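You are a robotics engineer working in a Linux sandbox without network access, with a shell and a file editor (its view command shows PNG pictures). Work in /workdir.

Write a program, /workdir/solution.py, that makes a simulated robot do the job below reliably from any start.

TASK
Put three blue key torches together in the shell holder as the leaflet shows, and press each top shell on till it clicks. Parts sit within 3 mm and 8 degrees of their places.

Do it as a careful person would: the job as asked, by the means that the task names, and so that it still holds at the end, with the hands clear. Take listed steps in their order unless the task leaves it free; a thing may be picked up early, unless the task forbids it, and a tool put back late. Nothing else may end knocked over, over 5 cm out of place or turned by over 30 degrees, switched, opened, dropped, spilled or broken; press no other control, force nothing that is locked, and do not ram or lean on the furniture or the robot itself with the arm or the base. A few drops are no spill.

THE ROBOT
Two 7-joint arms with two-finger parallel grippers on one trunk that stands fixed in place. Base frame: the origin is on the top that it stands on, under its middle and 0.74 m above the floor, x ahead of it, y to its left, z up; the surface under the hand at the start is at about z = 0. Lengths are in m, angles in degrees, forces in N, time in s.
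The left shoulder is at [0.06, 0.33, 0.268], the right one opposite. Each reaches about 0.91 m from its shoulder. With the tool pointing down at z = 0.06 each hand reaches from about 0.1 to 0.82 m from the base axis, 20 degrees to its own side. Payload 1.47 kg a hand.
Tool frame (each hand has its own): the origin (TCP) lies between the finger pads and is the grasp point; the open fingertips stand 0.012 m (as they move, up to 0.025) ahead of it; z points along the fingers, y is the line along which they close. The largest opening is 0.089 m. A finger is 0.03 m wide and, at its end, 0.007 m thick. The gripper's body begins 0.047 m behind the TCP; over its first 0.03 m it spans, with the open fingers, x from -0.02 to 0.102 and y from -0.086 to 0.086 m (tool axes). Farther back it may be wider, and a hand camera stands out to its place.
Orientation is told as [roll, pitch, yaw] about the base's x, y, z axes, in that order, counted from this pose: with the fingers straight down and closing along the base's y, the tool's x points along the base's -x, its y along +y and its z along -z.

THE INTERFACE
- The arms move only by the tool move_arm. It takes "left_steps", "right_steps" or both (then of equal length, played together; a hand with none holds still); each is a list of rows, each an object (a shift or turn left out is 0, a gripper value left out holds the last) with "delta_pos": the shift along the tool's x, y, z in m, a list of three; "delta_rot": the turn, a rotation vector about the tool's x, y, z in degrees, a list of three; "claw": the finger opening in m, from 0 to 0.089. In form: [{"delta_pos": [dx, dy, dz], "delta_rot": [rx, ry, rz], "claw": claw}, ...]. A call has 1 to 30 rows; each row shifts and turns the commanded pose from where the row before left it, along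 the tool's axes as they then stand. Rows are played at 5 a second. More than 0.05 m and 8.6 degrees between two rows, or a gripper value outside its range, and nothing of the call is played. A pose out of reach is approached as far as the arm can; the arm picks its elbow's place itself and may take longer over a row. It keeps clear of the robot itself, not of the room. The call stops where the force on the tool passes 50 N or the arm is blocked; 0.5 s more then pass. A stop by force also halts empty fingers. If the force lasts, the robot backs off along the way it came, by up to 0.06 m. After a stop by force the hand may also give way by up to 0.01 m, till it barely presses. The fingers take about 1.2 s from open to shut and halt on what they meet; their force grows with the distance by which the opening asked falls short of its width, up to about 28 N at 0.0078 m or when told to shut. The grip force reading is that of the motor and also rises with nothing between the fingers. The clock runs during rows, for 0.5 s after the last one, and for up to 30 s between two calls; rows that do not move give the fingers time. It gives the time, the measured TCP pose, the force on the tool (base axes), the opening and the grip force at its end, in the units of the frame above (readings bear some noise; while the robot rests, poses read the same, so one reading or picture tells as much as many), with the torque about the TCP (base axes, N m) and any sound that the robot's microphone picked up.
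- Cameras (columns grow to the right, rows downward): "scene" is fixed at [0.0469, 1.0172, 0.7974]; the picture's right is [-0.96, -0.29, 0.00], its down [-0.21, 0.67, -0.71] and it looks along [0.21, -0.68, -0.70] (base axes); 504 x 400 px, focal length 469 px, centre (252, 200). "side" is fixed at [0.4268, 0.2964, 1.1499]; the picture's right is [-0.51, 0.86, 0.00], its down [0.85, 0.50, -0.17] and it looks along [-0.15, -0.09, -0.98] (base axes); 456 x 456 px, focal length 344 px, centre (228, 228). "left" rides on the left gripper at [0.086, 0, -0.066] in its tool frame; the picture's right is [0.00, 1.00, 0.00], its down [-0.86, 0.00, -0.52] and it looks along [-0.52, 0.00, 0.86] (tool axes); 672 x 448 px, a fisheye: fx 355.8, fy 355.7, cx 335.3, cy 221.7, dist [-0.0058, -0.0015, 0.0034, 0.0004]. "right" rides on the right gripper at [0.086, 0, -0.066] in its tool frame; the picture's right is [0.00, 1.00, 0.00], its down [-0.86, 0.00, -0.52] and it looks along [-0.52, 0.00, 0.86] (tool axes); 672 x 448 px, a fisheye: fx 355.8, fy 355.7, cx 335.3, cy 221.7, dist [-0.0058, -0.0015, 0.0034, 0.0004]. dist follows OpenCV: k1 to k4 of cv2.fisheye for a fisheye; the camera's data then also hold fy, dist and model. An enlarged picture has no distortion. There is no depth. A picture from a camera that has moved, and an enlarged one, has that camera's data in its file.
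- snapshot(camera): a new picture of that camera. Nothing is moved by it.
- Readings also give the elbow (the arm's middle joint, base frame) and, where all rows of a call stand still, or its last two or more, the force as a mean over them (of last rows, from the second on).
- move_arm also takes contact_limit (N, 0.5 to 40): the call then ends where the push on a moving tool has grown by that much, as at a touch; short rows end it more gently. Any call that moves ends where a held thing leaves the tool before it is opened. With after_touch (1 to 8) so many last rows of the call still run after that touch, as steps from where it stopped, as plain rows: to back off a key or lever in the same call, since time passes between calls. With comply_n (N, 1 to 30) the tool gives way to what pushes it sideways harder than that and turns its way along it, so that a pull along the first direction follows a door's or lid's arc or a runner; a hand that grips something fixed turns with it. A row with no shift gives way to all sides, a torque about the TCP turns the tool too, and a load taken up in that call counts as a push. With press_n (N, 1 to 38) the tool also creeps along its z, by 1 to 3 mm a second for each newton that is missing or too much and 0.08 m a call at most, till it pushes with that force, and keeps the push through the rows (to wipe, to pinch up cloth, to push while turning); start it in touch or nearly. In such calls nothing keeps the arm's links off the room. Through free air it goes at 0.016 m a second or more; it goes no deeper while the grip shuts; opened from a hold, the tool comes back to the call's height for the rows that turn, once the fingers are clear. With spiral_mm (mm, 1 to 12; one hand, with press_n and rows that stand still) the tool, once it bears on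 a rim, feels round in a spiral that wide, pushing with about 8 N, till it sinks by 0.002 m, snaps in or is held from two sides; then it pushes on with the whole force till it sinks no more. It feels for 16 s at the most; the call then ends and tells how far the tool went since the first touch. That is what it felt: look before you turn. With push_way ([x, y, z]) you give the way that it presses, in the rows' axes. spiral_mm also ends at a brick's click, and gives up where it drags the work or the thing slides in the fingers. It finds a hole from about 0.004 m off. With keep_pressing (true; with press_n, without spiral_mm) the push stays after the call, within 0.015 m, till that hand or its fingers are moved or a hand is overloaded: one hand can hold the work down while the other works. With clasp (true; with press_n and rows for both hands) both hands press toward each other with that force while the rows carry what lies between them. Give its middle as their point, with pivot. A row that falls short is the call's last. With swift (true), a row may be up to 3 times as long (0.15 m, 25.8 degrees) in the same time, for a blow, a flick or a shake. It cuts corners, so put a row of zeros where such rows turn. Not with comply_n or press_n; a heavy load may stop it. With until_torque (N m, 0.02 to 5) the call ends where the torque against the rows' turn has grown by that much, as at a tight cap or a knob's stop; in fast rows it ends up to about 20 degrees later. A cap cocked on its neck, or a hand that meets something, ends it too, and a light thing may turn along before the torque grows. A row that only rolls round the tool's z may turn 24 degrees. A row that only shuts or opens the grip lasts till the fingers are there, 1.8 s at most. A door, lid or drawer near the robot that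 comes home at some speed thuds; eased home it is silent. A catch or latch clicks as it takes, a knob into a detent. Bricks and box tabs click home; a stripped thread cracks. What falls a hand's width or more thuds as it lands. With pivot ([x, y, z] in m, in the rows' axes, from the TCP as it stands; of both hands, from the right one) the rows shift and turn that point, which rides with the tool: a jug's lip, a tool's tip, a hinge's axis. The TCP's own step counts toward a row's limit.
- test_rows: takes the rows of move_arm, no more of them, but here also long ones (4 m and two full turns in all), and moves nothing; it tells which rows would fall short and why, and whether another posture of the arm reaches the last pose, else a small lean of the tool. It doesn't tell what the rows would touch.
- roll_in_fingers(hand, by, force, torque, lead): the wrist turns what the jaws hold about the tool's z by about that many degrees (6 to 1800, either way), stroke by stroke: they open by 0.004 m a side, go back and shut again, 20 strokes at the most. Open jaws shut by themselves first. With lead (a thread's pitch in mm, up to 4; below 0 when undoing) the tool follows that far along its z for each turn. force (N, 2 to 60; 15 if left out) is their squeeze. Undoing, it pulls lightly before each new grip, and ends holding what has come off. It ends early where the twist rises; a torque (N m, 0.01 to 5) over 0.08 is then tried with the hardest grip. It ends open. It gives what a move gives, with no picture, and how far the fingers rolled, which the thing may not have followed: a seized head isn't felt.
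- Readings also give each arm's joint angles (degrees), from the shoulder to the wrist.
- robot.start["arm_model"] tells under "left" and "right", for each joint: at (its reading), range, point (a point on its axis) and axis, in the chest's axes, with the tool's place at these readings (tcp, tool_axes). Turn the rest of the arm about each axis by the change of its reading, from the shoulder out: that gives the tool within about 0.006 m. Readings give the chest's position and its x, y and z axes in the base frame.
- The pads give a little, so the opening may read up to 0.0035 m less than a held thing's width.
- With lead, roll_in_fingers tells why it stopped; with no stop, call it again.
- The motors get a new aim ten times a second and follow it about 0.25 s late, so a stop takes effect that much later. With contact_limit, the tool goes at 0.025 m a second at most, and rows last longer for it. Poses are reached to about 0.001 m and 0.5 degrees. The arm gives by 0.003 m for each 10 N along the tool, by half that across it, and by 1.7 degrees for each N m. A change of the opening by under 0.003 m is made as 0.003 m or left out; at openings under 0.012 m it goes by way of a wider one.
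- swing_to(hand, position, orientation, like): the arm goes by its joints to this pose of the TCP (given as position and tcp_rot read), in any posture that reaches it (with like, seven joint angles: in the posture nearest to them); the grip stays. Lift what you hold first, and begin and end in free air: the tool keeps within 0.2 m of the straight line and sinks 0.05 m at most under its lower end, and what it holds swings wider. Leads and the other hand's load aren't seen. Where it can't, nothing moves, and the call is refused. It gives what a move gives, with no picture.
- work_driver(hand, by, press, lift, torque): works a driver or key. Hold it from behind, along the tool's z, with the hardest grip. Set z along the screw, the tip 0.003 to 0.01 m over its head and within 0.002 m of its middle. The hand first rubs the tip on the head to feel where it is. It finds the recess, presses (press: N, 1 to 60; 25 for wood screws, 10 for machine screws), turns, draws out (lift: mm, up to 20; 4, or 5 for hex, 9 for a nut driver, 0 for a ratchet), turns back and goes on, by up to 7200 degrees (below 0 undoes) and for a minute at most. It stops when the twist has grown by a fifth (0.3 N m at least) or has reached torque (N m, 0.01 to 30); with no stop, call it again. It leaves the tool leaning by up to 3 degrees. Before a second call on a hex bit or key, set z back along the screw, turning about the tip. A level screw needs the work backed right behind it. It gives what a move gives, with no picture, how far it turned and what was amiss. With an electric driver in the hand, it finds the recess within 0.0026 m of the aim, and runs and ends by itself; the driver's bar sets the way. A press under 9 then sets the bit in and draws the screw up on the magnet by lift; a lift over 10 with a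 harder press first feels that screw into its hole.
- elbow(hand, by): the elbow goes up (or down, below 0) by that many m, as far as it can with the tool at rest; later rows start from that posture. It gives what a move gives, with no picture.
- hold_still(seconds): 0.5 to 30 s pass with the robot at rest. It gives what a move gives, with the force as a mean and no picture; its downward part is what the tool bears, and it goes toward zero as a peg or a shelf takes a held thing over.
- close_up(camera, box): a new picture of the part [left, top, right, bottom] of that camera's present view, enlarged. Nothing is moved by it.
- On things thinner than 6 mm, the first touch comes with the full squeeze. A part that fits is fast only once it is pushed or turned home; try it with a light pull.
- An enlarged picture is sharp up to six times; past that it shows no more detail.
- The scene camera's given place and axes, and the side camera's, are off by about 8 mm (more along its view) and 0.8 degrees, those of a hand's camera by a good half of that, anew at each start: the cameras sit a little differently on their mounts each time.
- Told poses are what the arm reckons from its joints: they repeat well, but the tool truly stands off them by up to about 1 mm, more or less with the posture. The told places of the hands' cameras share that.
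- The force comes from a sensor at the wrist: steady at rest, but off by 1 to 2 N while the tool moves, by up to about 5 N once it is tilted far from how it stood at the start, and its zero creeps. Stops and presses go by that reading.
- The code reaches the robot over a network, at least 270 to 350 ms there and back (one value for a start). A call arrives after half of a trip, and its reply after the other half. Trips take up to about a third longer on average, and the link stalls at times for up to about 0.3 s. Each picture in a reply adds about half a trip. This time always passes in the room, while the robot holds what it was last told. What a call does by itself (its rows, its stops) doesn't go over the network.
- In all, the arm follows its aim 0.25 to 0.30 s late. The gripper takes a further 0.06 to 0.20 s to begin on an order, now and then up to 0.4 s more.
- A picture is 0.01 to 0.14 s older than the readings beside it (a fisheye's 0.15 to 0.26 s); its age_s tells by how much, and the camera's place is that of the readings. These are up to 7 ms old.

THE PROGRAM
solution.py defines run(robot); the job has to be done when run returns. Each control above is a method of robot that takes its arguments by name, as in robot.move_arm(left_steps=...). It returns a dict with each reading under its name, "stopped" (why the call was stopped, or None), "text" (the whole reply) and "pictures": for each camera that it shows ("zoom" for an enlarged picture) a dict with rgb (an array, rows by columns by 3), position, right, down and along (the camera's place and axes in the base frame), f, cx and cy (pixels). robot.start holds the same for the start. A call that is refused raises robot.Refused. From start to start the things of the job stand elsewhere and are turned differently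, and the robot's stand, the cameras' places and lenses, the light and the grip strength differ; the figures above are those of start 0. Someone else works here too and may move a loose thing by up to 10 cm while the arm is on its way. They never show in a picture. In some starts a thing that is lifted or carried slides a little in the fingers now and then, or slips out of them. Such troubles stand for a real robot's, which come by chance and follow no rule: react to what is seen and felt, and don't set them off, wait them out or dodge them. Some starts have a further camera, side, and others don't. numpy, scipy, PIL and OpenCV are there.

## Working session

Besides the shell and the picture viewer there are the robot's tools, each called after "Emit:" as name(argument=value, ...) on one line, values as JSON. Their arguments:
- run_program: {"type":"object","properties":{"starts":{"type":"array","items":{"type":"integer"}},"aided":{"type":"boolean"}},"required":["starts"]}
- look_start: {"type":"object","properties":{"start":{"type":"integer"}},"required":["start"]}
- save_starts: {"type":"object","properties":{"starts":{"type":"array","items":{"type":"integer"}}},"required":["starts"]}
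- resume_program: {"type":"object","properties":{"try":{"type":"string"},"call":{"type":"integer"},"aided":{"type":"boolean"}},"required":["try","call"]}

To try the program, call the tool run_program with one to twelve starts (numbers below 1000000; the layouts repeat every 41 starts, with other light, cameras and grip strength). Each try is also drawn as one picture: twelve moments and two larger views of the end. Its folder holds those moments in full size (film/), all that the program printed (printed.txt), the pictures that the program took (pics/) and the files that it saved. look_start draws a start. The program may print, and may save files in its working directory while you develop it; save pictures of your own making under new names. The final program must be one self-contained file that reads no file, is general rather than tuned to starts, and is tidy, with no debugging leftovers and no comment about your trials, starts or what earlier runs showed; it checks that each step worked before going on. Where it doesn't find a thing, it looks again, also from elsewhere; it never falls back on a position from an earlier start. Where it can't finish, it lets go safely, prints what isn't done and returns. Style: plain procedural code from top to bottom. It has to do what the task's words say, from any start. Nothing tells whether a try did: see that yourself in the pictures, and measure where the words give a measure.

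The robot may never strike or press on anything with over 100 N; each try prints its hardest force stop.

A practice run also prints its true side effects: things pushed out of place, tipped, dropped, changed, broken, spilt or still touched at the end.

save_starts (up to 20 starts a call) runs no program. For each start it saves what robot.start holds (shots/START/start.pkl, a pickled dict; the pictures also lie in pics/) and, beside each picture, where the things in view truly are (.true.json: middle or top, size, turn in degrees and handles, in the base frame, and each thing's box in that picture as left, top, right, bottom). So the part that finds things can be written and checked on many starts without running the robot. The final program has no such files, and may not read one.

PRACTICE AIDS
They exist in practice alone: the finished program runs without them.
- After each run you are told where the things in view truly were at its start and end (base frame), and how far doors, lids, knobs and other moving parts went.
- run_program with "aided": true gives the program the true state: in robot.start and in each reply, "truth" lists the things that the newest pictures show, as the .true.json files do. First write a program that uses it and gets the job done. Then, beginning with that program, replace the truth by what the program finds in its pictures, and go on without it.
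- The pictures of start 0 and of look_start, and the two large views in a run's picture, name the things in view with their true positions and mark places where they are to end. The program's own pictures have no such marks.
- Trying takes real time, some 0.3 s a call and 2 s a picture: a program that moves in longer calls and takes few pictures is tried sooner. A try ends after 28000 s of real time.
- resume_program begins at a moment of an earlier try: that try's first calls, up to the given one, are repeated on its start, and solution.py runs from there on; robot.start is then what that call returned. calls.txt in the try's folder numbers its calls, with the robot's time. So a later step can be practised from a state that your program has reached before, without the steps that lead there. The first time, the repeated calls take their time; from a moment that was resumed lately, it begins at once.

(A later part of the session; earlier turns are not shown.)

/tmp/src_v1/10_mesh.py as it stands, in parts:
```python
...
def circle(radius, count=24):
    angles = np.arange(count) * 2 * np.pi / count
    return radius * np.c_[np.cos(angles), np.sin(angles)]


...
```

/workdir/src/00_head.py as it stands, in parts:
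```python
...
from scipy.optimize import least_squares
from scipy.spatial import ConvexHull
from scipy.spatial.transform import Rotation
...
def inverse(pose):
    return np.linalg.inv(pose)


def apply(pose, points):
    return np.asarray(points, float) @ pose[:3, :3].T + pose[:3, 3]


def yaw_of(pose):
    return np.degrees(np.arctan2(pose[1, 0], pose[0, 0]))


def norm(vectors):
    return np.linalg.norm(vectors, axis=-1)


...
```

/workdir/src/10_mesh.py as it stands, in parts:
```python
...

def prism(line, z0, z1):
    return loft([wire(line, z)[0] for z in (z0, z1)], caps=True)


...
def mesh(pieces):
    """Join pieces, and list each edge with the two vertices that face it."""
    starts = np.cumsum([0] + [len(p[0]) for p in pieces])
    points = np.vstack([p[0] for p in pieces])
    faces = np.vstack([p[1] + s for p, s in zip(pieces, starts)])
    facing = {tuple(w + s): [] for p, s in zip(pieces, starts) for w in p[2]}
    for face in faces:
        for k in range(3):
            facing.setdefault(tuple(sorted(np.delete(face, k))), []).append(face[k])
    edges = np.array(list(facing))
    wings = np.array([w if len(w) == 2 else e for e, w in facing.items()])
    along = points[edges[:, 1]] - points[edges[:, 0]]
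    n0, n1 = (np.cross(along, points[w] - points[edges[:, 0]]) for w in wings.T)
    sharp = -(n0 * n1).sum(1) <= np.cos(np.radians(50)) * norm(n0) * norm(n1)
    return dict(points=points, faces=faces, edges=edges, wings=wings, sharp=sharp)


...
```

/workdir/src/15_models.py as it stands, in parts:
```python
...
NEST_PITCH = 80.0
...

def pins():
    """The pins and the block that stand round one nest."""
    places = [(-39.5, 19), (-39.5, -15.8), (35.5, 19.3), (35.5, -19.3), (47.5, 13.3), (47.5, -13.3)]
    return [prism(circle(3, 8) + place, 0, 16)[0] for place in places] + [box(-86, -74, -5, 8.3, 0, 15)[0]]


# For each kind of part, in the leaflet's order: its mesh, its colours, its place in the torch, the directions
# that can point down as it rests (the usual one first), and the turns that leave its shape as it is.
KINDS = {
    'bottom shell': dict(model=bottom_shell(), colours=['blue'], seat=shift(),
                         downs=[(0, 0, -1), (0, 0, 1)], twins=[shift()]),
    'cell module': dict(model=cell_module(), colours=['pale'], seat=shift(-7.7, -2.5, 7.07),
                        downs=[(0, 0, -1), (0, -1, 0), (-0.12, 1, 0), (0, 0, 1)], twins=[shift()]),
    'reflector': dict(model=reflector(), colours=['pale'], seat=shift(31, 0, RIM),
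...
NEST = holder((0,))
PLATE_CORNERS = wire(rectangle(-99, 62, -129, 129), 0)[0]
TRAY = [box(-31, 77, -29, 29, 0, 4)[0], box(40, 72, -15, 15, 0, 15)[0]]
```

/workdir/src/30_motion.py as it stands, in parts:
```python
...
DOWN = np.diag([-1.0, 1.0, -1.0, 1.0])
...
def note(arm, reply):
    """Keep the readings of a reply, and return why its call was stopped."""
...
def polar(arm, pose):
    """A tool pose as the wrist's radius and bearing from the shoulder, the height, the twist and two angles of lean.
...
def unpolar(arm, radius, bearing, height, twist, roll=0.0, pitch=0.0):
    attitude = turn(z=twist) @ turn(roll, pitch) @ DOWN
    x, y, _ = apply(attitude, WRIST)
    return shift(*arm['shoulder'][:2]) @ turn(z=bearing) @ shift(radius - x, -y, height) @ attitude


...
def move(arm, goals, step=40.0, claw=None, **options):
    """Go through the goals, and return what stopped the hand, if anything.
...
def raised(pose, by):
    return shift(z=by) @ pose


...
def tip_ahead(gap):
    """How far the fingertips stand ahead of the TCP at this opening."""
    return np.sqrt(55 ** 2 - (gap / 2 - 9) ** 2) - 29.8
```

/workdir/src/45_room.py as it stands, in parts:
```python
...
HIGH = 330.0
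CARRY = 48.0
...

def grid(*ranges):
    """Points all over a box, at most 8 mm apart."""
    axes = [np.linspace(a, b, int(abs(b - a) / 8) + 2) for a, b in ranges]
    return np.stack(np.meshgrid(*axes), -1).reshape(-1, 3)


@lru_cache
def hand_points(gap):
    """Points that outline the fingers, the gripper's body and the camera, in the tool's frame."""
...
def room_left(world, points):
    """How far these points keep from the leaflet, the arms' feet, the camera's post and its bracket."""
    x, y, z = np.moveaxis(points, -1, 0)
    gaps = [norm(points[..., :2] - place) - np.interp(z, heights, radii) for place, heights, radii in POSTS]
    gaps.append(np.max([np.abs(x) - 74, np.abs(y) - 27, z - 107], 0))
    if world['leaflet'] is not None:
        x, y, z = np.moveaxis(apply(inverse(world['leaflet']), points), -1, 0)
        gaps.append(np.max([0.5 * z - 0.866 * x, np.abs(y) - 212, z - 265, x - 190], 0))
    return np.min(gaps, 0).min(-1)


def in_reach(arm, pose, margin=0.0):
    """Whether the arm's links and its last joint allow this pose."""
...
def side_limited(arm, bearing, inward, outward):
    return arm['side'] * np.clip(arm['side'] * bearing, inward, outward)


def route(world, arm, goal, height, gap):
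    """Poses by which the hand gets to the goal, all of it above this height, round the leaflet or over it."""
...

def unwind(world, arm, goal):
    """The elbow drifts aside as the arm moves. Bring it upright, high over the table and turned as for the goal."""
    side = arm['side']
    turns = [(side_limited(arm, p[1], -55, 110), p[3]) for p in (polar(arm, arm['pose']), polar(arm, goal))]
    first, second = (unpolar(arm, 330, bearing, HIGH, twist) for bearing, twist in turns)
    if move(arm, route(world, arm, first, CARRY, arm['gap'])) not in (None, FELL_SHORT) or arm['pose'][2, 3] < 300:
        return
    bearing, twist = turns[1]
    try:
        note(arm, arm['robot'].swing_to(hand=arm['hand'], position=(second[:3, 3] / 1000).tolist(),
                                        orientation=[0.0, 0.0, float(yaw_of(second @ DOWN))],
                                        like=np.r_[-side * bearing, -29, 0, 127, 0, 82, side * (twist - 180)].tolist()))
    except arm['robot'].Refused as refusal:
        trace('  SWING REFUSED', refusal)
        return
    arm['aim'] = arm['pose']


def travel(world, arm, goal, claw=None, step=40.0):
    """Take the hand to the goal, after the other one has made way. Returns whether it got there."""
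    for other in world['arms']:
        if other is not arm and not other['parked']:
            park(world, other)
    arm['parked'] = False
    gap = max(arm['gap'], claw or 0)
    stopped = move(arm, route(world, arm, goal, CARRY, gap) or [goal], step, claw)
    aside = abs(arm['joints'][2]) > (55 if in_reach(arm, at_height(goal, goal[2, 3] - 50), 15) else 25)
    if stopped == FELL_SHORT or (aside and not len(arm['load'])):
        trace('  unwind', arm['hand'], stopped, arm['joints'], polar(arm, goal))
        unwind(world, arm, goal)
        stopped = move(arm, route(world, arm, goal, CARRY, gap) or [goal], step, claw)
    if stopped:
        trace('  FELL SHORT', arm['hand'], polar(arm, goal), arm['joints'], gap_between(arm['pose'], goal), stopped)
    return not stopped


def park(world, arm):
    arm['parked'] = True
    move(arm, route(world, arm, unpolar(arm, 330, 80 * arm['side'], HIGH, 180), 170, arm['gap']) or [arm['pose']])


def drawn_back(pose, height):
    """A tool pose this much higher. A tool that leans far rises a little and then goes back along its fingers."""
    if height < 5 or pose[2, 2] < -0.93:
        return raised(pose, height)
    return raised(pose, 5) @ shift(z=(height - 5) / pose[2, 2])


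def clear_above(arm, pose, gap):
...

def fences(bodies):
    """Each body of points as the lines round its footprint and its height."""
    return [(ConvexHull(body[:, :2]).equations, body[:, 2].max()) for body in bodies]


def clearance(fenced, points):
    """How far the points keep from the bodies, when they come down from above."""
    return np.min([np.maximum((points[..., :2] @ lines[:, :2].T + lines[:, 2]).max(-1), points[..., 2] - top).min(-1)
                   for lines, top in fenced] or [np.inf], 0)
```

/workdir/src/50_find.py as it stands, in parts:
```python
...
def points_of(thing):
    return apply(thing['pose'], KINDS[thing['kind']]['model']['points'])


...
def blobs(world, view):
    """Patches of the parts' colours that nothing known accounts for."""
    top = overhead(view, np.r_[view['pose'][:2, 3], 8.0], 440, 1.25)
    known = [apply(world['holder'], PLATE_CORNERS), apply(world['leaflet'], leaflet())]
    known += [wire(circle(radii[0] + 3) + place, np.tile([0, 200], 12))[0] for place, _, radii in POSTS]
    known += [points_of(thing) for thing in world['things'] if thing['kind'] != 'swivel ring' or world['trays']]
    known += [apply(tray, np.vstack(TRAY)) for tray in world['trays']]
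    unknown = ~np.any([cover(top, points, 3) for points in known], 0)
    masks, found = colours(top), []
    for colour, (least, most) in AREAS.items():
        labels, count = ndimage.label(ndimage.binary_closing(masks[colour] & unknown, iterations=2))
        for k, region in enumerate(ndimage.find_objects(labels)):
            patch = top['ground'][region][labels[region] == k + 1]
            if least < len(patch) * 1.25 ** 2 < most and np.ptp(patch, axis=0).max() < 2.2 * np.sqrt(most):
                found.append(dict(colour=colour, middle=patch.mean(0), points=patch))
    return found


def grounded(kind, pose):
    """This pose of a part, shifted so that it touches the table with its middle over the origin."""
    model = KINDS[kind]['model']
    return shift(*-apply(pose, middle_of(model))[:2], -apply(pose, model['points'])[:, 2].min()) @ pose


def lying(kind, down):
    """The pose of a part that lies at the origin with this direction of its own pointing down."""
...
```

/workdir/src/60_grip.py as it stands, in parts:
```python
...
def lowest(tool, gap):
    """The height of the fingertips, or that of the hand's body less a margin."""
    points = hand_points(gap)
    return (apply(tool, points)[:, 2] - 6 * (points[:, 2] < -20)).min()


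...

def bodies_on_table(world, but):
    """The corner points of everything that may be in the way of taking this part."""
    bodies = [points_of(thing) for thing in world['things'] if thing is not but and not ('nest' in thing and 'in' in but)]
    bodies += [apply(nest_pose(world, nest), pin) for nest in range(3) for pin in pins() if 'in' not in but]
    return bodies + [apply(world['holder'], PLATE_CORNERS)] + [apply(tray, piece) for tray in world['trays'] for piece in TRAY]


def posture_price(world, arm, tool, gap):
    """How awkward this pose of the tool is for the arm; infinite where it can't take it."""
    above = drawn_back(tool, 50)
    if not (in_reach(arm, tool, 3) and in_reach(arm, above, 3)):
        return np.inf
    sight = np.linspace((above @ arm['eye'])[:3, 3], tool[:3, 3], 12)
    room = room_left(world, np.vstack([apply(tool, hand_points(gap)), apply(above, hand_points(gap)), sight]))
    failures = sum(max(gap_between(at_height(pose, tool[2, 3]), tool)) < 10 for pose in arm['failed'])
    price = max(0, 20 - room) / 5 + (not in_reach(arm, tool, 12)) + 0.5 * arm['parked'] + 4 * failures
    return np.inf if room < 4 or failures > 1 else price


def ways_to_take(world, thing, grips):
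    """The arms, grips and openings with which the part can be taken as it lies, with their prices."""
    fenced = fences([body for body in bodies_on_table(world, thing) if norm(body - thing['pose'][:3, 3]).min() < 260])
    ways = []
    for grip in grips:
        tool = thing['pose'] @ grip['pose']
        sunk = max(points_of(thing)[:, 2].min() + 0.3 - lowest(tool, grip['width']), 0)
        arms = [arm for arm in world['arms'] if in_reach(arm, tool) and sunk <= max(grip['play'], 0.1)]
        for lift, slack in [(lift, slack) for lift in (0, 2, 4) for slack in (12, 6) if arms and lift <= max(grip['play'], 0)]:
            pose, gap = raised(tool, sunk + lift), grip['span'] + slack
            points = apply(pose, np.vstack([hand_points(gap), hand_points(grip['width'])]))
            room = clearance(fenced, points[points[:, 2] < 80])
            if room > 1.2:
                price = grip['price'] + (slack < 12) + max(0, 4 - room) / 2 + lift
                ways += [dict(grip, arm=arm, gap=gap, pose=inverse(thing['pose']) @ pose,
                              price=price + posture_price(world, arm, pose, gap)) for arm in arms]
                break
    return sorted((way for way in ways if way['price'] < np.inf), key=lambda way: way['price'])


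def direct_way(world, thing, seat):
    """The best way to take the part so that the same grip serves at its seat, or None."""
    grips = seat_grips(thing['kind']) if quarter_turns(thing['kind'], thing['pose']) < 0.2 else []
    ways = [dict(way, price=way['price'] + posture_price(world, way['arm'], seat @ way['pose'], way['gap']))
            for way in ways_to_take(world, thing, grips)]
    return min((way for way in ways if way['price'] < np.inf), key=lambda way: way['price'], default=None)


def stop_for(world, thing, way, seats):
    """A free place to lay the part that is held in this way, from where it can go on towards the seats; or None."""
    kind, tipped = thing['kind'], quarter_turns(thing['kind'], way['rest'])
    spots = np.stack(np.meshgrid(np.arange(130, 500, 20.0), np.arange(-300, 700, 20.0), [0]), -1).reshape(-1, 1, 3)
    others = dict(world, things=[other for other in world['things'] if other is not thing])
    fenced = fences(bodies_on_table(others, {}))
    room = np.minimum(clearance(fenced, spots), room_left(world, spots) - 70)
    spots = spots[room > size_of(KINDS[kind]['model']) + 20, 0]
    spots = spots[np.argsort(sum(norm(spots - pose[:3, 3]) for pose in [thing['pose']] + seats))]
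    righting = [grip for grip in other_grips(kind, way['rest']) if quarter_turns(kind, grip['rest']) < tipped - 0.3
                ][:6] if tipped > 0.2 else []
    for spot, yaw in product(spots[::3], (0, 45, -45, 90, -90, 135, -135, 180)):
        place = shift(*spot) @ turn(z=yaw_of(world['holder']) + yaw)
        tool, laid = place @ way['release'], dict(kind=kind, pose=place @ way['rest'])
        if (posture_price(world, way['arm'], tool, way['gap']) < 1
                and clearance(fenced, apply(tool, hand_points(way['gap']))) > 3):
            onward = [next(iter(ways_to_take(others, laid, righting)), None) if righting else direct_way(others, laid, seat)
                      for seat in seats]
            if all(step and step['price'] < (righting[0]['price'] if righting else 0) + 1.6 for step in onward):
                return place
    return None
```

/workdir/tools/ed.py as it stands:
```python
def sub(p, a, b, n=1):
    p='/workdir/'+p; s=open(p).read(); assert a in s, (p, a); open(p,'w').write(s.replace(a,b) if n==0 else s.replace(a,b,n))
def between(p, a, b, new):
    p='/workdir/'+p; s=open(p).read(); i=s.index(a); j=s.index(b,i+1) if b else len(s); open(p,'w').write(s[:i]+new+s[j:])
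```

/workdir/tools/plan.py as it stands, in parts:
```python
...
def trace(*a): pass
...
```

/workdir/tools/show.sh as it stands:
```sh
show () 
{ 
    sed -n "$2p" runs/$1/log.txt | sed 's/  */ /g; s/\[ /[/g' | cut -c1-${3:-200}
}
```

```bash
cd /workdir; source tools/show.sh; show 026_start14 403,416 150; echo; show 026_start14 78,92 150; echo; show 026_start3 149,172 150 | grep -v "lower [0-9]";echo;  show 026_start11 135,150 150 | grep -v "lower [0-9]"
```

```text
[119] check top shell [-0.81 1.28 1.51 2.06 -0.99 -1.9 ] 0.71 
=== saved at call 533 cpu 153.26
top shell to 2 right price 8.47 relay
[120] look top shell right [625.32 -173.34 -15.23 0.68 0.16 -2.67] moved [1.43 -0.21 1.33 -0.37 -0.2 -0.28] [0.89, 0.89, 0.12]
 lower 5 [0.01 0.6 4.99] [-0.19 -0.01 0.06] [0.6 0.3 0.7] 72.0
 lower -9 [0.31 0.3 -3.51] [-0.29 -0.01 0.06] [0.4 0.6 1.2] 72.0
 gripped -0.57 42.4 [0.25 0.66 1.32] [-0.89 -0.4 0.09]
 lower 12 [0.21 -0.15 29.13] [0.12 0.12 0.11] [0.1 0.5 1.2] 42.0
 STOP FAILED
 lower 12 [-0.28 -0.11 11.93] [-0.06 0.12 -0.15] [0.7 0.5 0.7] 42.0
 lower -6 [0.52 -0.71 0.43] [-0.06 0.12 -0.15] [0.4 0.5 0.9] 42.0
 laid top shell [495.6 -291.49 -15.27 0.6 -0.66 5.02]
 opened 64.0 [0.52 0.68 0.59]
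=== saved at call 553 cpu 155.42

 lower 0 [0.42 0.09 -0.13] [0.12 0.17 -0.01] [0.3 0.2 0.6] 56.8
 gripped -0.13 44.1 [-0.01 0.24 0.76] [0.52 0.09 0.27]
[47] held [0.18 0.92 -0.01 -0.06 -0.21 -0. ] 0.6 gap 44.1
 grip off 0 -0.05 0.28
[48] nest 1 [0.65 -0.88 -0.58 0.38 -0.23 0.04] 0.77
 lower 10.5 [0.12 0.57 10.4 ] [0.15 -0.09 -0.24] [-0.1 0.3 0.5] 44.1
 lower -3 [0.22 0.17 7.1 ] [0.15 -0.09 -0.34] [-0.1 0.7 0.4] 44.1
 left bottom shell 7.1 spare 0 nudge (0, 0)
 STUCK
[49] held [-0.02 -0.01 0.02 0.01 -0. -0.01] 0.6 gap 44.1
 grip off 0 -0.04 0.28
[50] nest 1 [0.5 -0.8 -0.67 0.37 -0.25 0.07] 0.77
 lower 10.5 [-0.73 -0.52 10.12] [0.03 -0.16 -0. ] [-0.2 0.1 0.1] 44.1
 lower -3 [-0.23 -0.32 0.92] [0.03 -0.16 -0. ] [-0.3 0.6 0.7] 44.1
 left bottom shell 0.92 spare 0 nudge (0, 0.5)

 gripped -0.02 13.9 [0.15 0.01 0.22] [0.08 0.24 -0.02]
[62] held [-0.39 0.18 -0.07 -0.29 0.67 0.72] 0.73 gap 13.9
 grip off 0 0.1 0.8
[63] nest 1 [0.87 -0.63 0.04 -0.17 0.23 -0.4 ] 0.69
 lower -3 [-0.33 0.13 3.74] [-0.05 0.35 0.34] [0.2 0.1 0.1] 13.9
 left cell module 3.74 spare 0 nudge (0, 0)
 STUCK
[64] held [0.05 -0.01 0.04 -0. -0.14 -0.03] 0.74 gap 13.9
 grip off 0 0.08 0.73
[65] nest 1 [0.53 -0.17 0.16 -0.23 0.1 -0.12] 0.69
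 lower -3 [0.25 0.08 3.48] [-0.09 0.16 -0.14] [-0.2 0.2 -0.1] 13.9
 left cell module 3.48 spare 0 nudge (0, 0.5)
 STUCK
[66] held [-0.06 0.02 -0.05 0.04 0.16 -0.04] 0.74 gap 13.9
 grip off 0 0.11 0.73
[67] nest 1 [0.91 0.03 0.05 -0.19 0.14 -0.29] 0.69
 lower -3 [-0.5 0.28 -0.76] [-0.5 0.13 -0.17] [0.5 0.3 1. ] 13.9
 left cell module -0.76 spare 0 nudge (0, -0.5)
 opened 19.1 [0.32 0.18 0.45]
[68] nest 1 [1.04 -0.09 -0.15 -0.21 0.15 -0.09] 0.71

 gripped 0.55 14.0 [0.64 0.54 -0.78] [0.7 0.46 0.35]
[59] held [-1.1 0.62 -0.27 -0.04 0.81 -0.1 ] 0.84 gap 14.0
 grip off 0 1.35 0.64
[60] nest 1 [1.38 -0.61 0.48 -0.3 -0.39 -0.6 ] 0.72
 lower -3 [-0.26 0.27 4.15] [0.01 -0.38 -0.01] [0.2 0.6 -0.9] 14.0
 left cell module 4.15 spare 0 nudge (0, 0)
 STUCK
[61] held [0.05 0.02 -0.04 0.08 0.01 0.01] 0.85 gap 14.0
 grip off 0 1.29 0.65
[62] nest 1 [0.76 -0.85 0.17 -0.34 -0.29 -0.24] 0.72
 lower -3 [0.32 0.71 -0.41] [-0.11 -0.07 -0.06] [0.9 0.3 -0.2] 14.0
 left cell module -0.41 spare 0 nudge (0, 0.5)
 opened 19.2 [0.93 0.19 -0.43]
```

```bash
cd /workdir; cat > /tmp/e.py <<'EOF'
exec(open('/workdir/tools/ed.py').read())
# ---- meshes
f='src/10_mesh.py'
sub(f,"def prism(",'''def grid(*ranges):
    """Points all over a box, at most 8 mm apart."""
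    axes = [np.linspace(a, b, int(np.ceil((b - a) / 8)) + 1) for a, b in ranges]
    return np.stack(np.meshgrid(*axes), -1).reshape(-1, 3)


def prism(''')
sub(f,'''"""Join pieces, and list each edge with the two vertices that face it."""''','''"""Join pieces, list each edge with the two vertices that face it, and strew a cloud of points over the edges."""''')
sub(f,"    return dict(points=points, faces=faces, edges=edges, wings=wings, sharp=sharp)","""    cloud = np.vstack([np.linspace(a, b, int(norm(b - a)) + 2) for a, b in points[edges]])
    cloud = cloud[np.unique(np.rint(cloud / [2, 2, 1]), axis=0, return_index=True)[1]]
    return dict(points=points, faces=faces, edges=edges, wings=wings, sharp=sharp, cloud=cloud)""")
f='src/15_models.py'
between(f,"def pins():","# For each kind",'''def holder_body():
    """Points on the plate, and on the pins and blocks that stand round the nests."""
    places = [(-39.5, 19), (-39.5, -15.8), (35.5, 19.3), (35.5, -19.3), (47.5, 13.3), (47.5, -13.3)]
    nest = np.vstack([prism(circle(3, 8) + place, 8, 16)[0] for place in places] + [grid((-86, -74), (-5, 8), (7, 15))])
    return np.vstack([grid((-99, 62), (-129, 129), (0, 0))] + [nest + [0, k * NEST_PITCH, 0] for k in (-1, 0, 1)])


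''')
between(f,"PLATE_CORNERS =",None,'''HOLDER_BODY = holder_body()
TRAY = np.vstack([grid((-31, 77), (-29, 29), (0, 4)), grid((40, 72), (-15, 15), (15, 15))])


''')
# ---- room
f='src/45_room.py'
between(f,"def grid(","@lru_cache","")
sub(f,"np.max([np.abs(x) - 74, np.abs(y) - 27, z - 107], 0)","np.max([np.abs(x) - 73, np.abs(y) - 26, np.abs(z - 99) - 8], 0)")
between(f,"def unwind(","def travel(",'''def withdraw(world, arm):
    """Draw the hand in, and then bring it upright, high over the table. Returns whether it is up there."""
    radius, bearing, height, twist, *lean = polar(arm, arm['pose'])
    for goal in (unpolar(arm, min(radius, 420), bearing, height, twist, *lean),
                 unpolar(arm, 330, side_limited(arm, bearing, -55, 110), HIGH, twist)):
        move(arm, route(world, arm, goal, CARRY, arm['gap']))
    return arm['pose'][2, 3] > HIGH - 30


def unwind(world, arm, goal):
    """The elbow drifts aside as the arm moves. Bring it upright, with the hand high and turned as for the goal."""
    _, bearing, _, twist, *_ = polar(arm, goal)
    side, bearing = arm['side'], side_limited(arm, bearing, -55, 110)
    pose = unpolar(arm, 330, bearing, HIGH, twist)
    if not withdraw(world, arm):
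        return
    try:
        note(arm, arm['robot'].swing_to(hand=arm['hand'], position=(pose[:3, 3] / 1000).tolist(),
                                        orientation=[0.0, 0.0, float(yaw_of(pose @ DOWN))],
                                        like=np.r_[-side * bearing, -29, 0, 127, 0, 82, side * (twist - 180)].tolist()))
    except arm['robot'].Refused as refusal:
        trace('  SWING REFUSED', refusal)
        return
    arm['aim'] = arm['pose']


''')
between(f,"def park(","def drawn_back",'''def park(world, arm):
    """Take the hand out of the other one's way."""
    goal = unpolar(arm, 330, 80 * arm['side'], HIGH, 180)
    withdraw(world, arm)
    if move(arm, route(world, arm, goal, CARRY, arm['gap'])):
        trace('  PARK FELL SHORT', arm['joints'])
        unwind(world, arm, goal)
        move(arm, route(world, arm, goal, CARRY, arm['gap']))
    arm['parked'] = True


''')
between(f,"def fences(",None,'''def clearance(points, tool, width, gap):
    """How far the points keep from a hand that comes in along its fingers and shuts them from the gap to the width."""
    x, y, z = apply(inverse(tool), points).T
    y, back = np.abs(y), tip_ahead(width) - z
    blocks = [(np.abs(x) - 15.5, y - gap / 2 - 7, width / 2 - y, -back),
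              (np.abs(x) - 9, y - gap / 2 - 14, width / 2 - y, 9 - back),
              (np.abs(x) - 18, y - gap / 2 - 28, 42 - back), (np.abs(x) - 18, y - 0.4 * gap - 53, 55 - back),
              (np.abs(x - 28) - 84, y - 22, z + 58)]
    return min(np.max(sides, 0).min(initial=np.inf) for sides in blocks)
''')
# ---- grips
f='src/60_grip.py'
sub(f,'''    model = KINDS[kind]['model']
    ends = apply(pose, model['points'])[model['edges']]
    part = np.vstack([ends[:, 0] * share + ends[:, 1] * (1 - share) for share in np.linspace(0, 1, 7)])
    fingers = apply(tool, hand_points(width))
''','''    part, fingers = apply(pose, KINDS[kind]['model']['cloud']), apply(tool, hand_points(width))
''')
between(f,"def bodies_on_table","def posture_price",'''def obstacles(world, but):
    """Points all over the holder, the tray and every part but this one."""
    clouds = [apply(thing['pose'], KINDS[thing['kind']]['model']['cloud']) for thing in world['things'] if thing is not but]
    return np.vstack(clouds + [apply(world['holder'], HOLDER_BODY)] + [apply(tray, TRAY) for tray in world['trays']])


def around(points, place):
    """Those of the points that a hand at this place could meet."""
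    return points[norm(points[:, :2] - place[:2]) < 150]


''')
sub(f,"    room = room_left(world, np.vstack([apply(tool, hand_points(gap)), apply(above, hand_points(gap)), sight]))\n",
      "    room = room_left(world, np.vstack([sight] + [apply(drawn_back(tool, z), hand_points(gap)) for z in (0, 17, 34, 50)]))\n")
between(f,"def ways_to_take","def direct_way",'''def ways_to_take(world, thing, grips):
    """The arms, grips and openings with which the part can be taken as it lies, the cheapest first."""
    near = around(obstacles(world, thing), thing['pose'][:3, 3])
    ways = []
    for grip in grips:
        tool = thing['pose'] @ grip['pose']
        sunk = max(points_of(thing)[:, 2].min() + 0.3 - lowest(tool, grip['width']), 0)
        arms = [arm for arm in world['arms'] if in_reach(arm, tool) and sunk <= max(grip['play'], 0.1)]
        options = [(np.inf, 0, 0)]
        for lift, slack in product((0, 2, 4), (12, 6, 3)):
            extra = lift + 12 / slack - 1
            if arms and lift <= max(grip['play'], 0) and extra < min(options)[0]:
                room = clearance(near, raised(tool, sunk + lift), grip['width'], grip['span'] + slack)
                options += [(extra + max(4 - room, 0) / 2 + 4 * (room < 1), lift, slack)] * bool(room > -1)
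        price, lift, slack = min(options)
        pose, gap = raised(tool, sunk + lift), grip['span'] + slack
        ways += [dict(grip, arm=arm, gap=gap, pose=inverse(thing['pose']) @ pose,
                      price=grip['price'] + price + posture_price(world, arm, pose, gap)) for arm in arms if price < np.inf]
    return sorted((way for way in ways if way['price'] < np.inf), key=lambda way: way['price'])


''')
sub(f,"if way['price'] < np.inf), key=lambda way: way['price'], default=None)","if way['price'] < 6), key=lambda way: way['price'], default=None)")
sub(f,'''    fenced = fences(bodies_on_table(others, {}))
    room = np.minimum(clearance(fenced, spots), room_left(world, spots) - 70)
''','''    cloud = obstacles(world, thing)
    room = np.minimum(KDTree(cloud[:, :2]).query(spots[:, 0, :2])[0], room_left(world, spots) - 70)
''')
sub(f,"clearance(fenced, apply(tool, hand_points(way['gap']))) > 3","clearance(around(cloud, spot), tool, way['width'], way['gap']) > 3")
sub('src/00_head.py',"import ConvexHull","import KDTree")
f='src/50_find.py'
sub(f,"apply(world['holder'], PLATE_CORNERS)","apply(world['holder'], HOLDER_BODY)")
sub(f,"apply(tray, np.vstack(TRAY))","apply(tray, TRAY)")
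EOF
python /tmp/e.py; time (python tools/plan.py 0 > /tmp/p0.txt 2>&1 &  python tools/plan.py 1 > /tmp/p1.txt 2>&1; wait); sort -n /tmp/p0.txt /tmp/p1.txt
```

```text
2 cel:l12/0.7 ref:l12/0.6 ref:l24/1.2 but:l24/1.2
3 bot:l12/0.6 bot:l24/1.2 cel:l24/1.7 (ref 4.3) ref:l0/0.0 ref:r0/0.5 top:l0/6.2
4 (bot 4.4) cel:l36/3.1<8> ref:r36/1.8 but:l24/1.2 but:r24/1.2 swi:l36/2.1 top:l1/4.0
5 ref:l0/0.0 ref:l36/2.2
6 cel:l36/4.0<8> but:l24/1.3 but:l36/1.8 top:l24/2.8
7 ref:l24/1.2 but:l12/0.6
8 bot:l24/1.2 but:r0/0.0 swi:r24/2.0 (top 3.8)
9 bot:l36/1.8 cel:l24/1.7<8> ref:r48/6.0<11> but:l24/2.3 but:l58/6.3
10 bot:l24/1.2 ref:l48/4.9 but:l12/0.6 top:r24/1.3
11 bot:l12/0.6 cel:r12/0.6<8> (ref 3.1) ref:l59/5.4 (but 3.0) top:r12/2.4<9>
12 ref:l12/0.6 ref:l38/3.8 but:l24/1.2 but:r0/3.5 NOWAY button [([28.0, 247.0], 93)] nests [2] top:r12/0.7
13 (bot 4.9) cel:l24/1.7<8> cel:l24/1.4 ref:l0/0.0 ref:l48/3.4 but:l24/1.3 top:r12/0.9
14 bot:l24/1.2 but:l0/0.6 but:l24/1.2 top:r58/9.3<15>
15 ref:l24/1.6 but:l24/1.2
16 (bot 3.2) (ref 3.2) but:l12/1.6
17 cel:l24/1.2 cel:l24/2.2 ref:l12/0.6 but:l36/1.9 but:r12/2.1
18 swi:l12/0.9 swi:l24/1.4 swi:l24/1.5
real	0m13.069s
user	0m23.158s
sys	0m1.138s
```

```bash
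cd /workdir; ls; wc -l src/* dev/*; cat tools/build.sh
```

```text
__pycache__
dev
pics
runs
shots
solution.py
src
start0
tools
v
   62 src/00_head.py
   84 src/10_mesh.py
  137 src/15_models.py
  215 src/20_fit.py
  109 src/30_motion.py
   75 src/40_look.py
  170 src/45_room.py
  305 src/50_find.py
  167 src/60_grip.py
  295 src/70_handle.py
   74 src/80_main.py
   19 dev/btn.py
   14 dev/cand.py
   13 dev/fingers.py
   10 dev/first.py
   33 dev/log.py
   46 dev/posture.py
   14 dev/reach.py
   16 dev/steps.py
    6 dev/stock.py
   21 dev/survey.py
   18 dev/topviews.py
 1903 total
#!/bin/bash
# build.sh [-r run_dir call] [dev files...]
cd /workdir
R=""
if [ "$1" = "-r" ]; then R="$2"; C="$3"; shift 3; fi
cat src/[0-8]*.py "$@" > solution.py
if [ -n "$R" ]; then
  F=runs/$R/world_$C.pkl; [ -f $F ] || F=runs/$R/world.pkl
  printf "\nRESUME_CALL = $C\nRESUME_WORLD = '%s'\n" "$(base64 -w0 $F)" >> solution.py
fi
python -m py_compile solution.py && wc -l solution.py
```

```bash
cd /workdir; cat src/00* src/1*
```

```text
"""Assemble three key torches in the shell holder.

Lengths are in mm and angles in degrees, except at the robot's interface.
A pose is a 4 x 4 matrix. A torch's frame has x along the lamp's axis towards
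the mouth, y towards the finger hole, and z = 0 under its bottom shell.
"""
from functools import lru_cache
from itertools import product

import cv2
import numpy as np
from scipy import ndimage
from scipy.optimize import least_squares
from scipy.spatial import KDTree
from scipy.spatial.transform import Rotation

# ------------------------------------------------------------------ poses


def shift(x=0.0, y=0.0, z=0.0):
    pose = np.eye(4)
    pose[:3, 3] = x, y, z
    return pose


def turn(x=0.0, y=0.0, z=0.0):
    """The pose that turns by this rotation vector."""
    pose = np.eye(4)
    pose[:3, :3] = cv2.Rodrigues(np.radians([x, y, z], dtype=float))[0]
    return pose


def pose_from(six):
    return shift(*six[:3]) @ turn(*six[3:6])


def six_of(pose):
    return np.r_[pose[:3, 3], Rotation.from_matrix(pose[:3, :3]).as_rotvec(degrees=True)]


def inverse(pose):
    return np.linalg.inv(pose)


def apply(pose, points):
    return np.asarray(points, float) @ pose[:3, :3].T + pose[:3, 3]


def yaw_of(pose):
    return np.degrees(np.arctan2(pose[1, 0], pose[0, 0]))


def norm(vectors):
    return np.linalg.norm(vectors, axis=-1)


def gap_between(a, b):
    """Distance and angle between two poses."""
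    six = six_of(inverse(a) @ b)
    return norm(six[:3]), norm(six[3:])


# ------------------------------------------------------------------ meshes


def loft(rings, closed=True, caps=False):
    """A surface through rows of points, as vertices, triangles and wires."""
    rings = np.asarray(rings, float)
    index = np.arange(rings.size // 3).reshape(rings.shape[:2])
    a = index if closed else index[:, :-1]
    b = np.roll(index, -1, 1)[:, :a.shape[1]]
    faces = [np.stack([a[:-1], b[:-1], b[1:]], -1), np.stack([a[:-1], b[1:], a[1:]], -1)]
    if caps:
        faces += [np.stack([np.full(len(r) - 2, r[0]), r[1:-1], r[2:]], -1) for r in index[[0, -1]]]
    return rings.reshape(-1, 3), np.vstack([f.reshape(-1, 3) for f in faces]), np.zeros((0, 2), int)


def wire(line, z, closed=True):
    """A level line that shows as an edge and hides nothing."""
    a = np.arange(len(line) - (not closed))
    return np.c_[line, np.full(len(line), z)], np.zeros((0, 3), int), np.c_[a, (a + 1) % len(line)]


def moved(pose, piece):
    return (apply(pose, piece[0]),) + piece[1:]


def rectangle(x0, x1, y0, y1):
    return np.array([(x0, y0), (x1, y0), (x1, y1), (x0, y1)], float)


def circle(radius, count=24):
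    angles = np.arange(count) * 2 * np.pi / count
    return radius * np.c_[np.cos(angles), np.sin(angles)]


def rounded(x0, x1, y0, y1, radius):
    """The outline at this distance round a rectangle."""
    angles = np.radians(np.arange(16) // 4 * 90 + np.arange(16) % 4 * 30)
    return np.repeat(rectangle(x1, x0, y1, y0), 4, 0) + radius * np.c_[np.cos(angles), np.sin(angles)]


def grid(*ranges):
    """Points all over a box, at most 8 mm apart."""
    axes = [np.linspace(a, b, int(np.ceil((b - a) / 8)) + 1) for a, b in ranges]
    return np.stack(np.meshgrid(*axes), -1).reshape(-1, 3)


def prism(line, z0, z1):
    return loft([wire(line, z)[0] for z in (z0, z1)], caps=True)


def box(x0, x1, y0, y1, z0, z1):
    return prism(rectangle(x0, x1, y0, y1), z0, z1)


def lathe(profile, count=24, caps=True):
    """A body round the z axis, from (z, radius) pairs."""
    return loft([wire(circle(r, count), z)[0] for z, r in profile], caps=caps)


def mesh(pieces):
    """Join pieces, list each edge with the two vertices that face it, and strew a cloud of points over the edges."""
    starts = np.cumsum([0] + [len(p[0]) for p in pieces])
    points = np.vstack([p[0] for p in pieces])
    faces = np.vstack([p[1] + s for p, s in zip(pieces, starts)])
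    facing = {tuple(w + s): [] for p, s in zip(pieces, starts) for w in p[2]}
    for face in faces:
        for k in range(3):
            facing.setdefault(tuple(sorted(np.delete(face, k))), []).append(face[k])
    edges = np.array(list(facing))
    wings = np.array([w if len(w) == 2 else e for e, w in facing.items()])
    along = points[edges[:, 1]] - points[edges[:, 0]]
    n0, n1 = (np.cross(along, points[w] - points[edges[:, 0]]) for w in wings.T)
    sharp = -(n0 * n1).sum(1) <= np.cos(np.radians(50)) * norm(n0) * norm(n1)
    cloud = np.vstack([np.linspace(a, b, int(norm(b - a)) + 2) for a, b in points[edges]])
    cloud = cloud[np.unique(np.rint(cloud / [2, 2, 1]), axis=0, return_index=True)[1]]
    return dict(points=points, faces=faces, edges=edges, wings=wings, sharp=sharp, cloud=cloud)


def middle_of(model):
    return (model['points'].min(0) + model['points'].max(0)) / 2


def size_of(model):
    return norm(model['points'] - middle_of(model)).max()


# ------------------------------------------------------------------ the parts, as measured in close pictures

RIM = 16.0
PLATE = 8.0
NEST_PITCH = 80.0
ON_TRAY = 12.7

# Sections of a shell: x, its two sides at the rim and its depth, before its side and back are cut flat.
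SECTIONS = np.array([
    (-43.8, -1.0, 4.3, 2.6), (-43.4, -3.6, 6.8, 3.8), (-42.7, -6.2, 9.65, 5.65), (-41.5, -9.0, 12.4, 7.7),
    (-39.5, -12.1, 15.45, 9.9), (-37, -14.65, 18.05, 11.9), (-34, -16.95, 20.3, 13.6), (-31, -18.7, 21.95, 14.75),
    (-28, -20.0, 23.2, 15.65), (-24, -21.2, 24.4, 16.45), (-19, -21.9, 25.2, 17.15), (-13, -22.2, 25.5, 17.45),
    (-7, -21.9, 25.25, 17.3), (-2, -21.15, 24.5, 16.7), (2, -20.1, 23.4, 15.8), (5, -18.8, 22.15, 15.0),
    (8, -17.15, 20.45, 13.9), (11, -15.0, 18.2, 13.2), (13, -14.05, 16.2, 13.5), (15, -14.1, 14.3, 13.65),
    (18, -14.6, 14.6, 14.4), (22, -15.5, 15.5, 15.3), (26, -16.3, 16.3, 16.1), (43.5, -16.35, 16.35, 16.15),
    (44.2, -15.75, 15.75, 15.8)])
FLAT_SIDE = -18.9
OUTLINE = np.vstack([SECTIONS[::-1, [0, 2]], SECTIONS[:, [0, 1]]])
OUTLINE[:, 1] = 0.55 * np.logaddexp(OUTLINE[:, 1] / 0.55, FLAT_SIDE / 0.55)
HOLE = circle(1) * [13.83, 4.18] + [-15.0, 14.0] - np.outer(2 * circle(1)[:, 0] ** 2 - 1, [0, 0.56])
NOTCH = shift(7.4, 15.26, 12.0) @ turn(z=-38.5)
ALONG_X = turn(y=90)


def inset(line, by):
    along = np.gradient(line, axis=0)
    return line + by * along[:, ::-1] * [-1, 1] / norm(along)[:, None]


def dome(sense):
    """A shell's outside; sense is 1 for the top shell and -1 for the bottom one."""
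    x, low, high, depth = SECTIONS.T[:, :, None]
    power = np.interp(x, [8, 18], [0.9, 0.99])
    across, up = circle(1, 32)[:17].T
    y = (high + low + (high - low) * np.sign(across) * np.abs(across) ** power) / 2
    y = 0.55 * np.logaddexp(y / 0.55, FLAT_SIDE / 0.55)
    z = -0.55 * np.logaddexp(-depth * np.abs(up) ** power / 0.55, -16.15 / 0.55)
    return loft(np.stack([x + 0 * y, y, RIM + sense * z], -1), closed=False)


def lip(x, sense):
    return moved(shift(z=RIM) @ ALONG_X, wire(circle(12.42)[:13, ::-1] * [-sense, 1], x, False))


def bottom_shell():
    inner, collar = inset(OUTLINE, 1.57), inset(HOLE, -1.57)
    inner[[1, -2], 0] = 42.6
    pieces = [dome(-1), lip(44.2, -1), lip(42.65, -1)]
    pieces += [wire(part, RIM, False) for part in (inner[1:6], inner[9:24], inner[26:-1])]
    pieces += [wire(HOLE, RIM), wire(collar, RIM)]
    pieces += [box(x - 1.55, x + 1.55, y, y + 2, 7, 13.05) for x in (-21.03, -3.11) for y in (-13.64, 2.93)]
    pieces += [box(-28.8, -26.84, -9.0, 0.95, 7, 13.05), box(11.77, 13.6, -4, 4, 7, 13.05),
               box(17.26, 19.33, -4.95, 4.95, 7, 14.1), box(-36.4, -34.6, -3, 6.3, 11.7, 15.6)]
    pieces += [box(19.7, 24.3, y, y + 2.94, 11, 14.1) for y in (-12.8, 9.86)]
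    pieces += [moved(NOTCH, box(x, x + 3.45, -3.5, -1.65, 0, 3.5)) for x in (-6.45, 3.0)]
    post = lathe([(12, 2.73), (RIM, 2.73), (RIM, 1.07), (18.4, 1.07), (19.2, 0.5)], 10)
    return mesh(pieces + [moved(shift(x, y), post) for x, y in ((15.92, 9.35), (15.92, -9.35), (-34.43, -7.98))])


def top_shell():
    return mesh([dome(1), lip(44.2, 1)])


def cell_module():
    return mesh([box(-18.4, 10.1, -8.8, 3.46, 0, 17.85), box(-18.9, 19.1, 3.46, 5.09, 0, 17.85),
                 box(11.6, 17.6, 5.09, 7.9, 6, 11.85), wire(rectangle(-15, 6.65, -5, 1.45), 17.85),
                 moved(shift(14.6, 0, 9) @ turn(x=-90), lathe([(7.9, 1.8), (9.15, 1.8)], 10))])


def reflector():
    profile = [(-11, 8.75), (-10.19, 9.56), (-8.41, 9.56), (-8.41, 5.66), (-5.88, 5.66), (-3, 8.21), (0.5, 10.35),
               (4, 11.98), (7.28, 12.86), (7.28, 13.88), (10.75, 13.88), (10.75, 12.53), (-4.9, 3.0)]
    return mesh([moved(ALONG_X, lathe(profile))])


def button():
    rings = [wire(rounded(-2.77, 2.77, -2.02, 2.02, radius), y)[0]
             for y, radius in ((-0.09, 1.76), (4.24, 1.76), (5.12, 1.52), (5.76, 0.88), (6.0, 0.15))]
    return mesh([box(-2.45, 2.45, -5.9, -2.19, 0, 7.55), box(-6.56, 6.56, -2.19, -0.09, 0, 7.55),
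                 moved(shift(z=3.78) @ turn(x=-90), loft(rings, caps=True))])


def swivel_ring():
    loop = [(-1.02, 13.1), (-1.02, 14.6), (-0.7, 14.9), (0.7, 14.9), (1.02, 14.6), (1.02, 13.1), (-1.02, 13.1)]
    barrel = [(3.82, 2.62), (6.86, 4.24), (13.96, 4.24), (14.85, 3.35), (14.85, 1.94), (18.81, 1.94),
              (18.81, 3.35), (19.7, 4.24), (22.07, 4.24), (22.96, 3.35)]
    return mesh([moved(shift(-8.2), lathe(loop, 32, False)), moved(ALONG_X, lathe(barrel, 16))])


def holder(nests):
    """The printed outlines on the plate, whose top is z = 0."""
    lines = inset(OUTLINE, 0.08), inset(HOLE, 0.15)
    return mesh([wire(line + [0, k * NEST_PITCH], 0) for k in nests for line in lines])


def finger():
    """A pad and its backing; the origin is at the middle of the tip, and y points away from the other finger."""
    return mesh([moved(turn(x=90), prism(rounded(-11.87, 11.87, -35.23, -3.57, 2.85), -2.09, 0.04)),
                 moved(turn(x=90), prism(rounded(-12.76, 12.76, -36.24, -2.69, 2.96), -7.08, -2.09))])


def leaflet():
    """The corners of the leaning card and of its foot; its front edge lies along y."""
    return np.array([(x, y, z) for y in (-212, 212) for x, z in ((0, 0), (150, 265), (190, 0))], float)


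def holder_body():
    """Points on the plate, and on the pins and blocks that stand round the nests."""
    places = [(-39.5, 19), (-39.5, -15.8), (35.5, 19.3), (35.5, -19.3), (47.5, 13.3), (47.5, -13.3)]
    nest = np.vstack([prism(circle(3, 8) + place, 8, 16)[0] for place in places] + [grid((-86, -74), (-5, 8), (7, 15))])
    return np.vstack([grid((-99, 62), (-129, 129), (0, 0))] + [nest + [0, k * NEST_PITCH, 0] for k in (-1, 0, 1)])


# For each kind of part, in the leaflet's order: its mesh, its colours, its place in the torch, the directions
# that can point down as it rests (the usual one first), and the turns that leave its shape as it is.
KINDS = {
    'bottom shell': dict(model=bottom_shell(), colours=['blue'], seat=shift(),
                         downs=[(0, 0, -1), (0, 0, 1)], twins=[shift()]),
    'cell module': dict(model=cell_module(), colours=['pale'], seat=shift(-7.7, -2.5, 7.07),
                        downs=[(0, 0, -1), (0, -1, 0), (-0.12, 1, 0), (0, 0, 1)], twins=[shift()]),
    'reflector': dict(model=reflector(), colours=['pale'], seat=shift(31, 0, RIM),
                      downs=[(-0.25, 0, -1), (1, 0, 0), (-1, 0, 0)], twins=[turn(x=a) for a in range(0, 360, 30)]),
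    'button': dict(model=button(), colours=['pink'], seat=NOTCH @ shift(0, 1.44, 0.1),
                   downs=[(0, 0, -1), (0, -1, 0), (0, 1, 0), (1, 0.45, 0)], twins=[shift(), shift(z=7.55) @ turn(y=180)]),
    'swivel ring': dict(model=swivel_ring(), colours=['tray', 'pale'], seat=shift(-60.2, 1.65, RIM),
                        downs=[(-0.107, 0, -1)], twins=[shift(), turn(x=180)]),
    'top shell': dict(model=top_shell(), colours=['blue'], seat=shift(),
                      downs=[(0, 0, -1), (0, 0, 1)], twins=[shift()]),
}
HOLDER = holder((-1, 0, 1))
NEST = holder((0,))
HOLDER_BODY = holder_body()
TRAY = np.vstack([grid((-31, 77), (-29, 29), (0, 4)), grid((40, 72), (-15, 15), (15, 15))])
```

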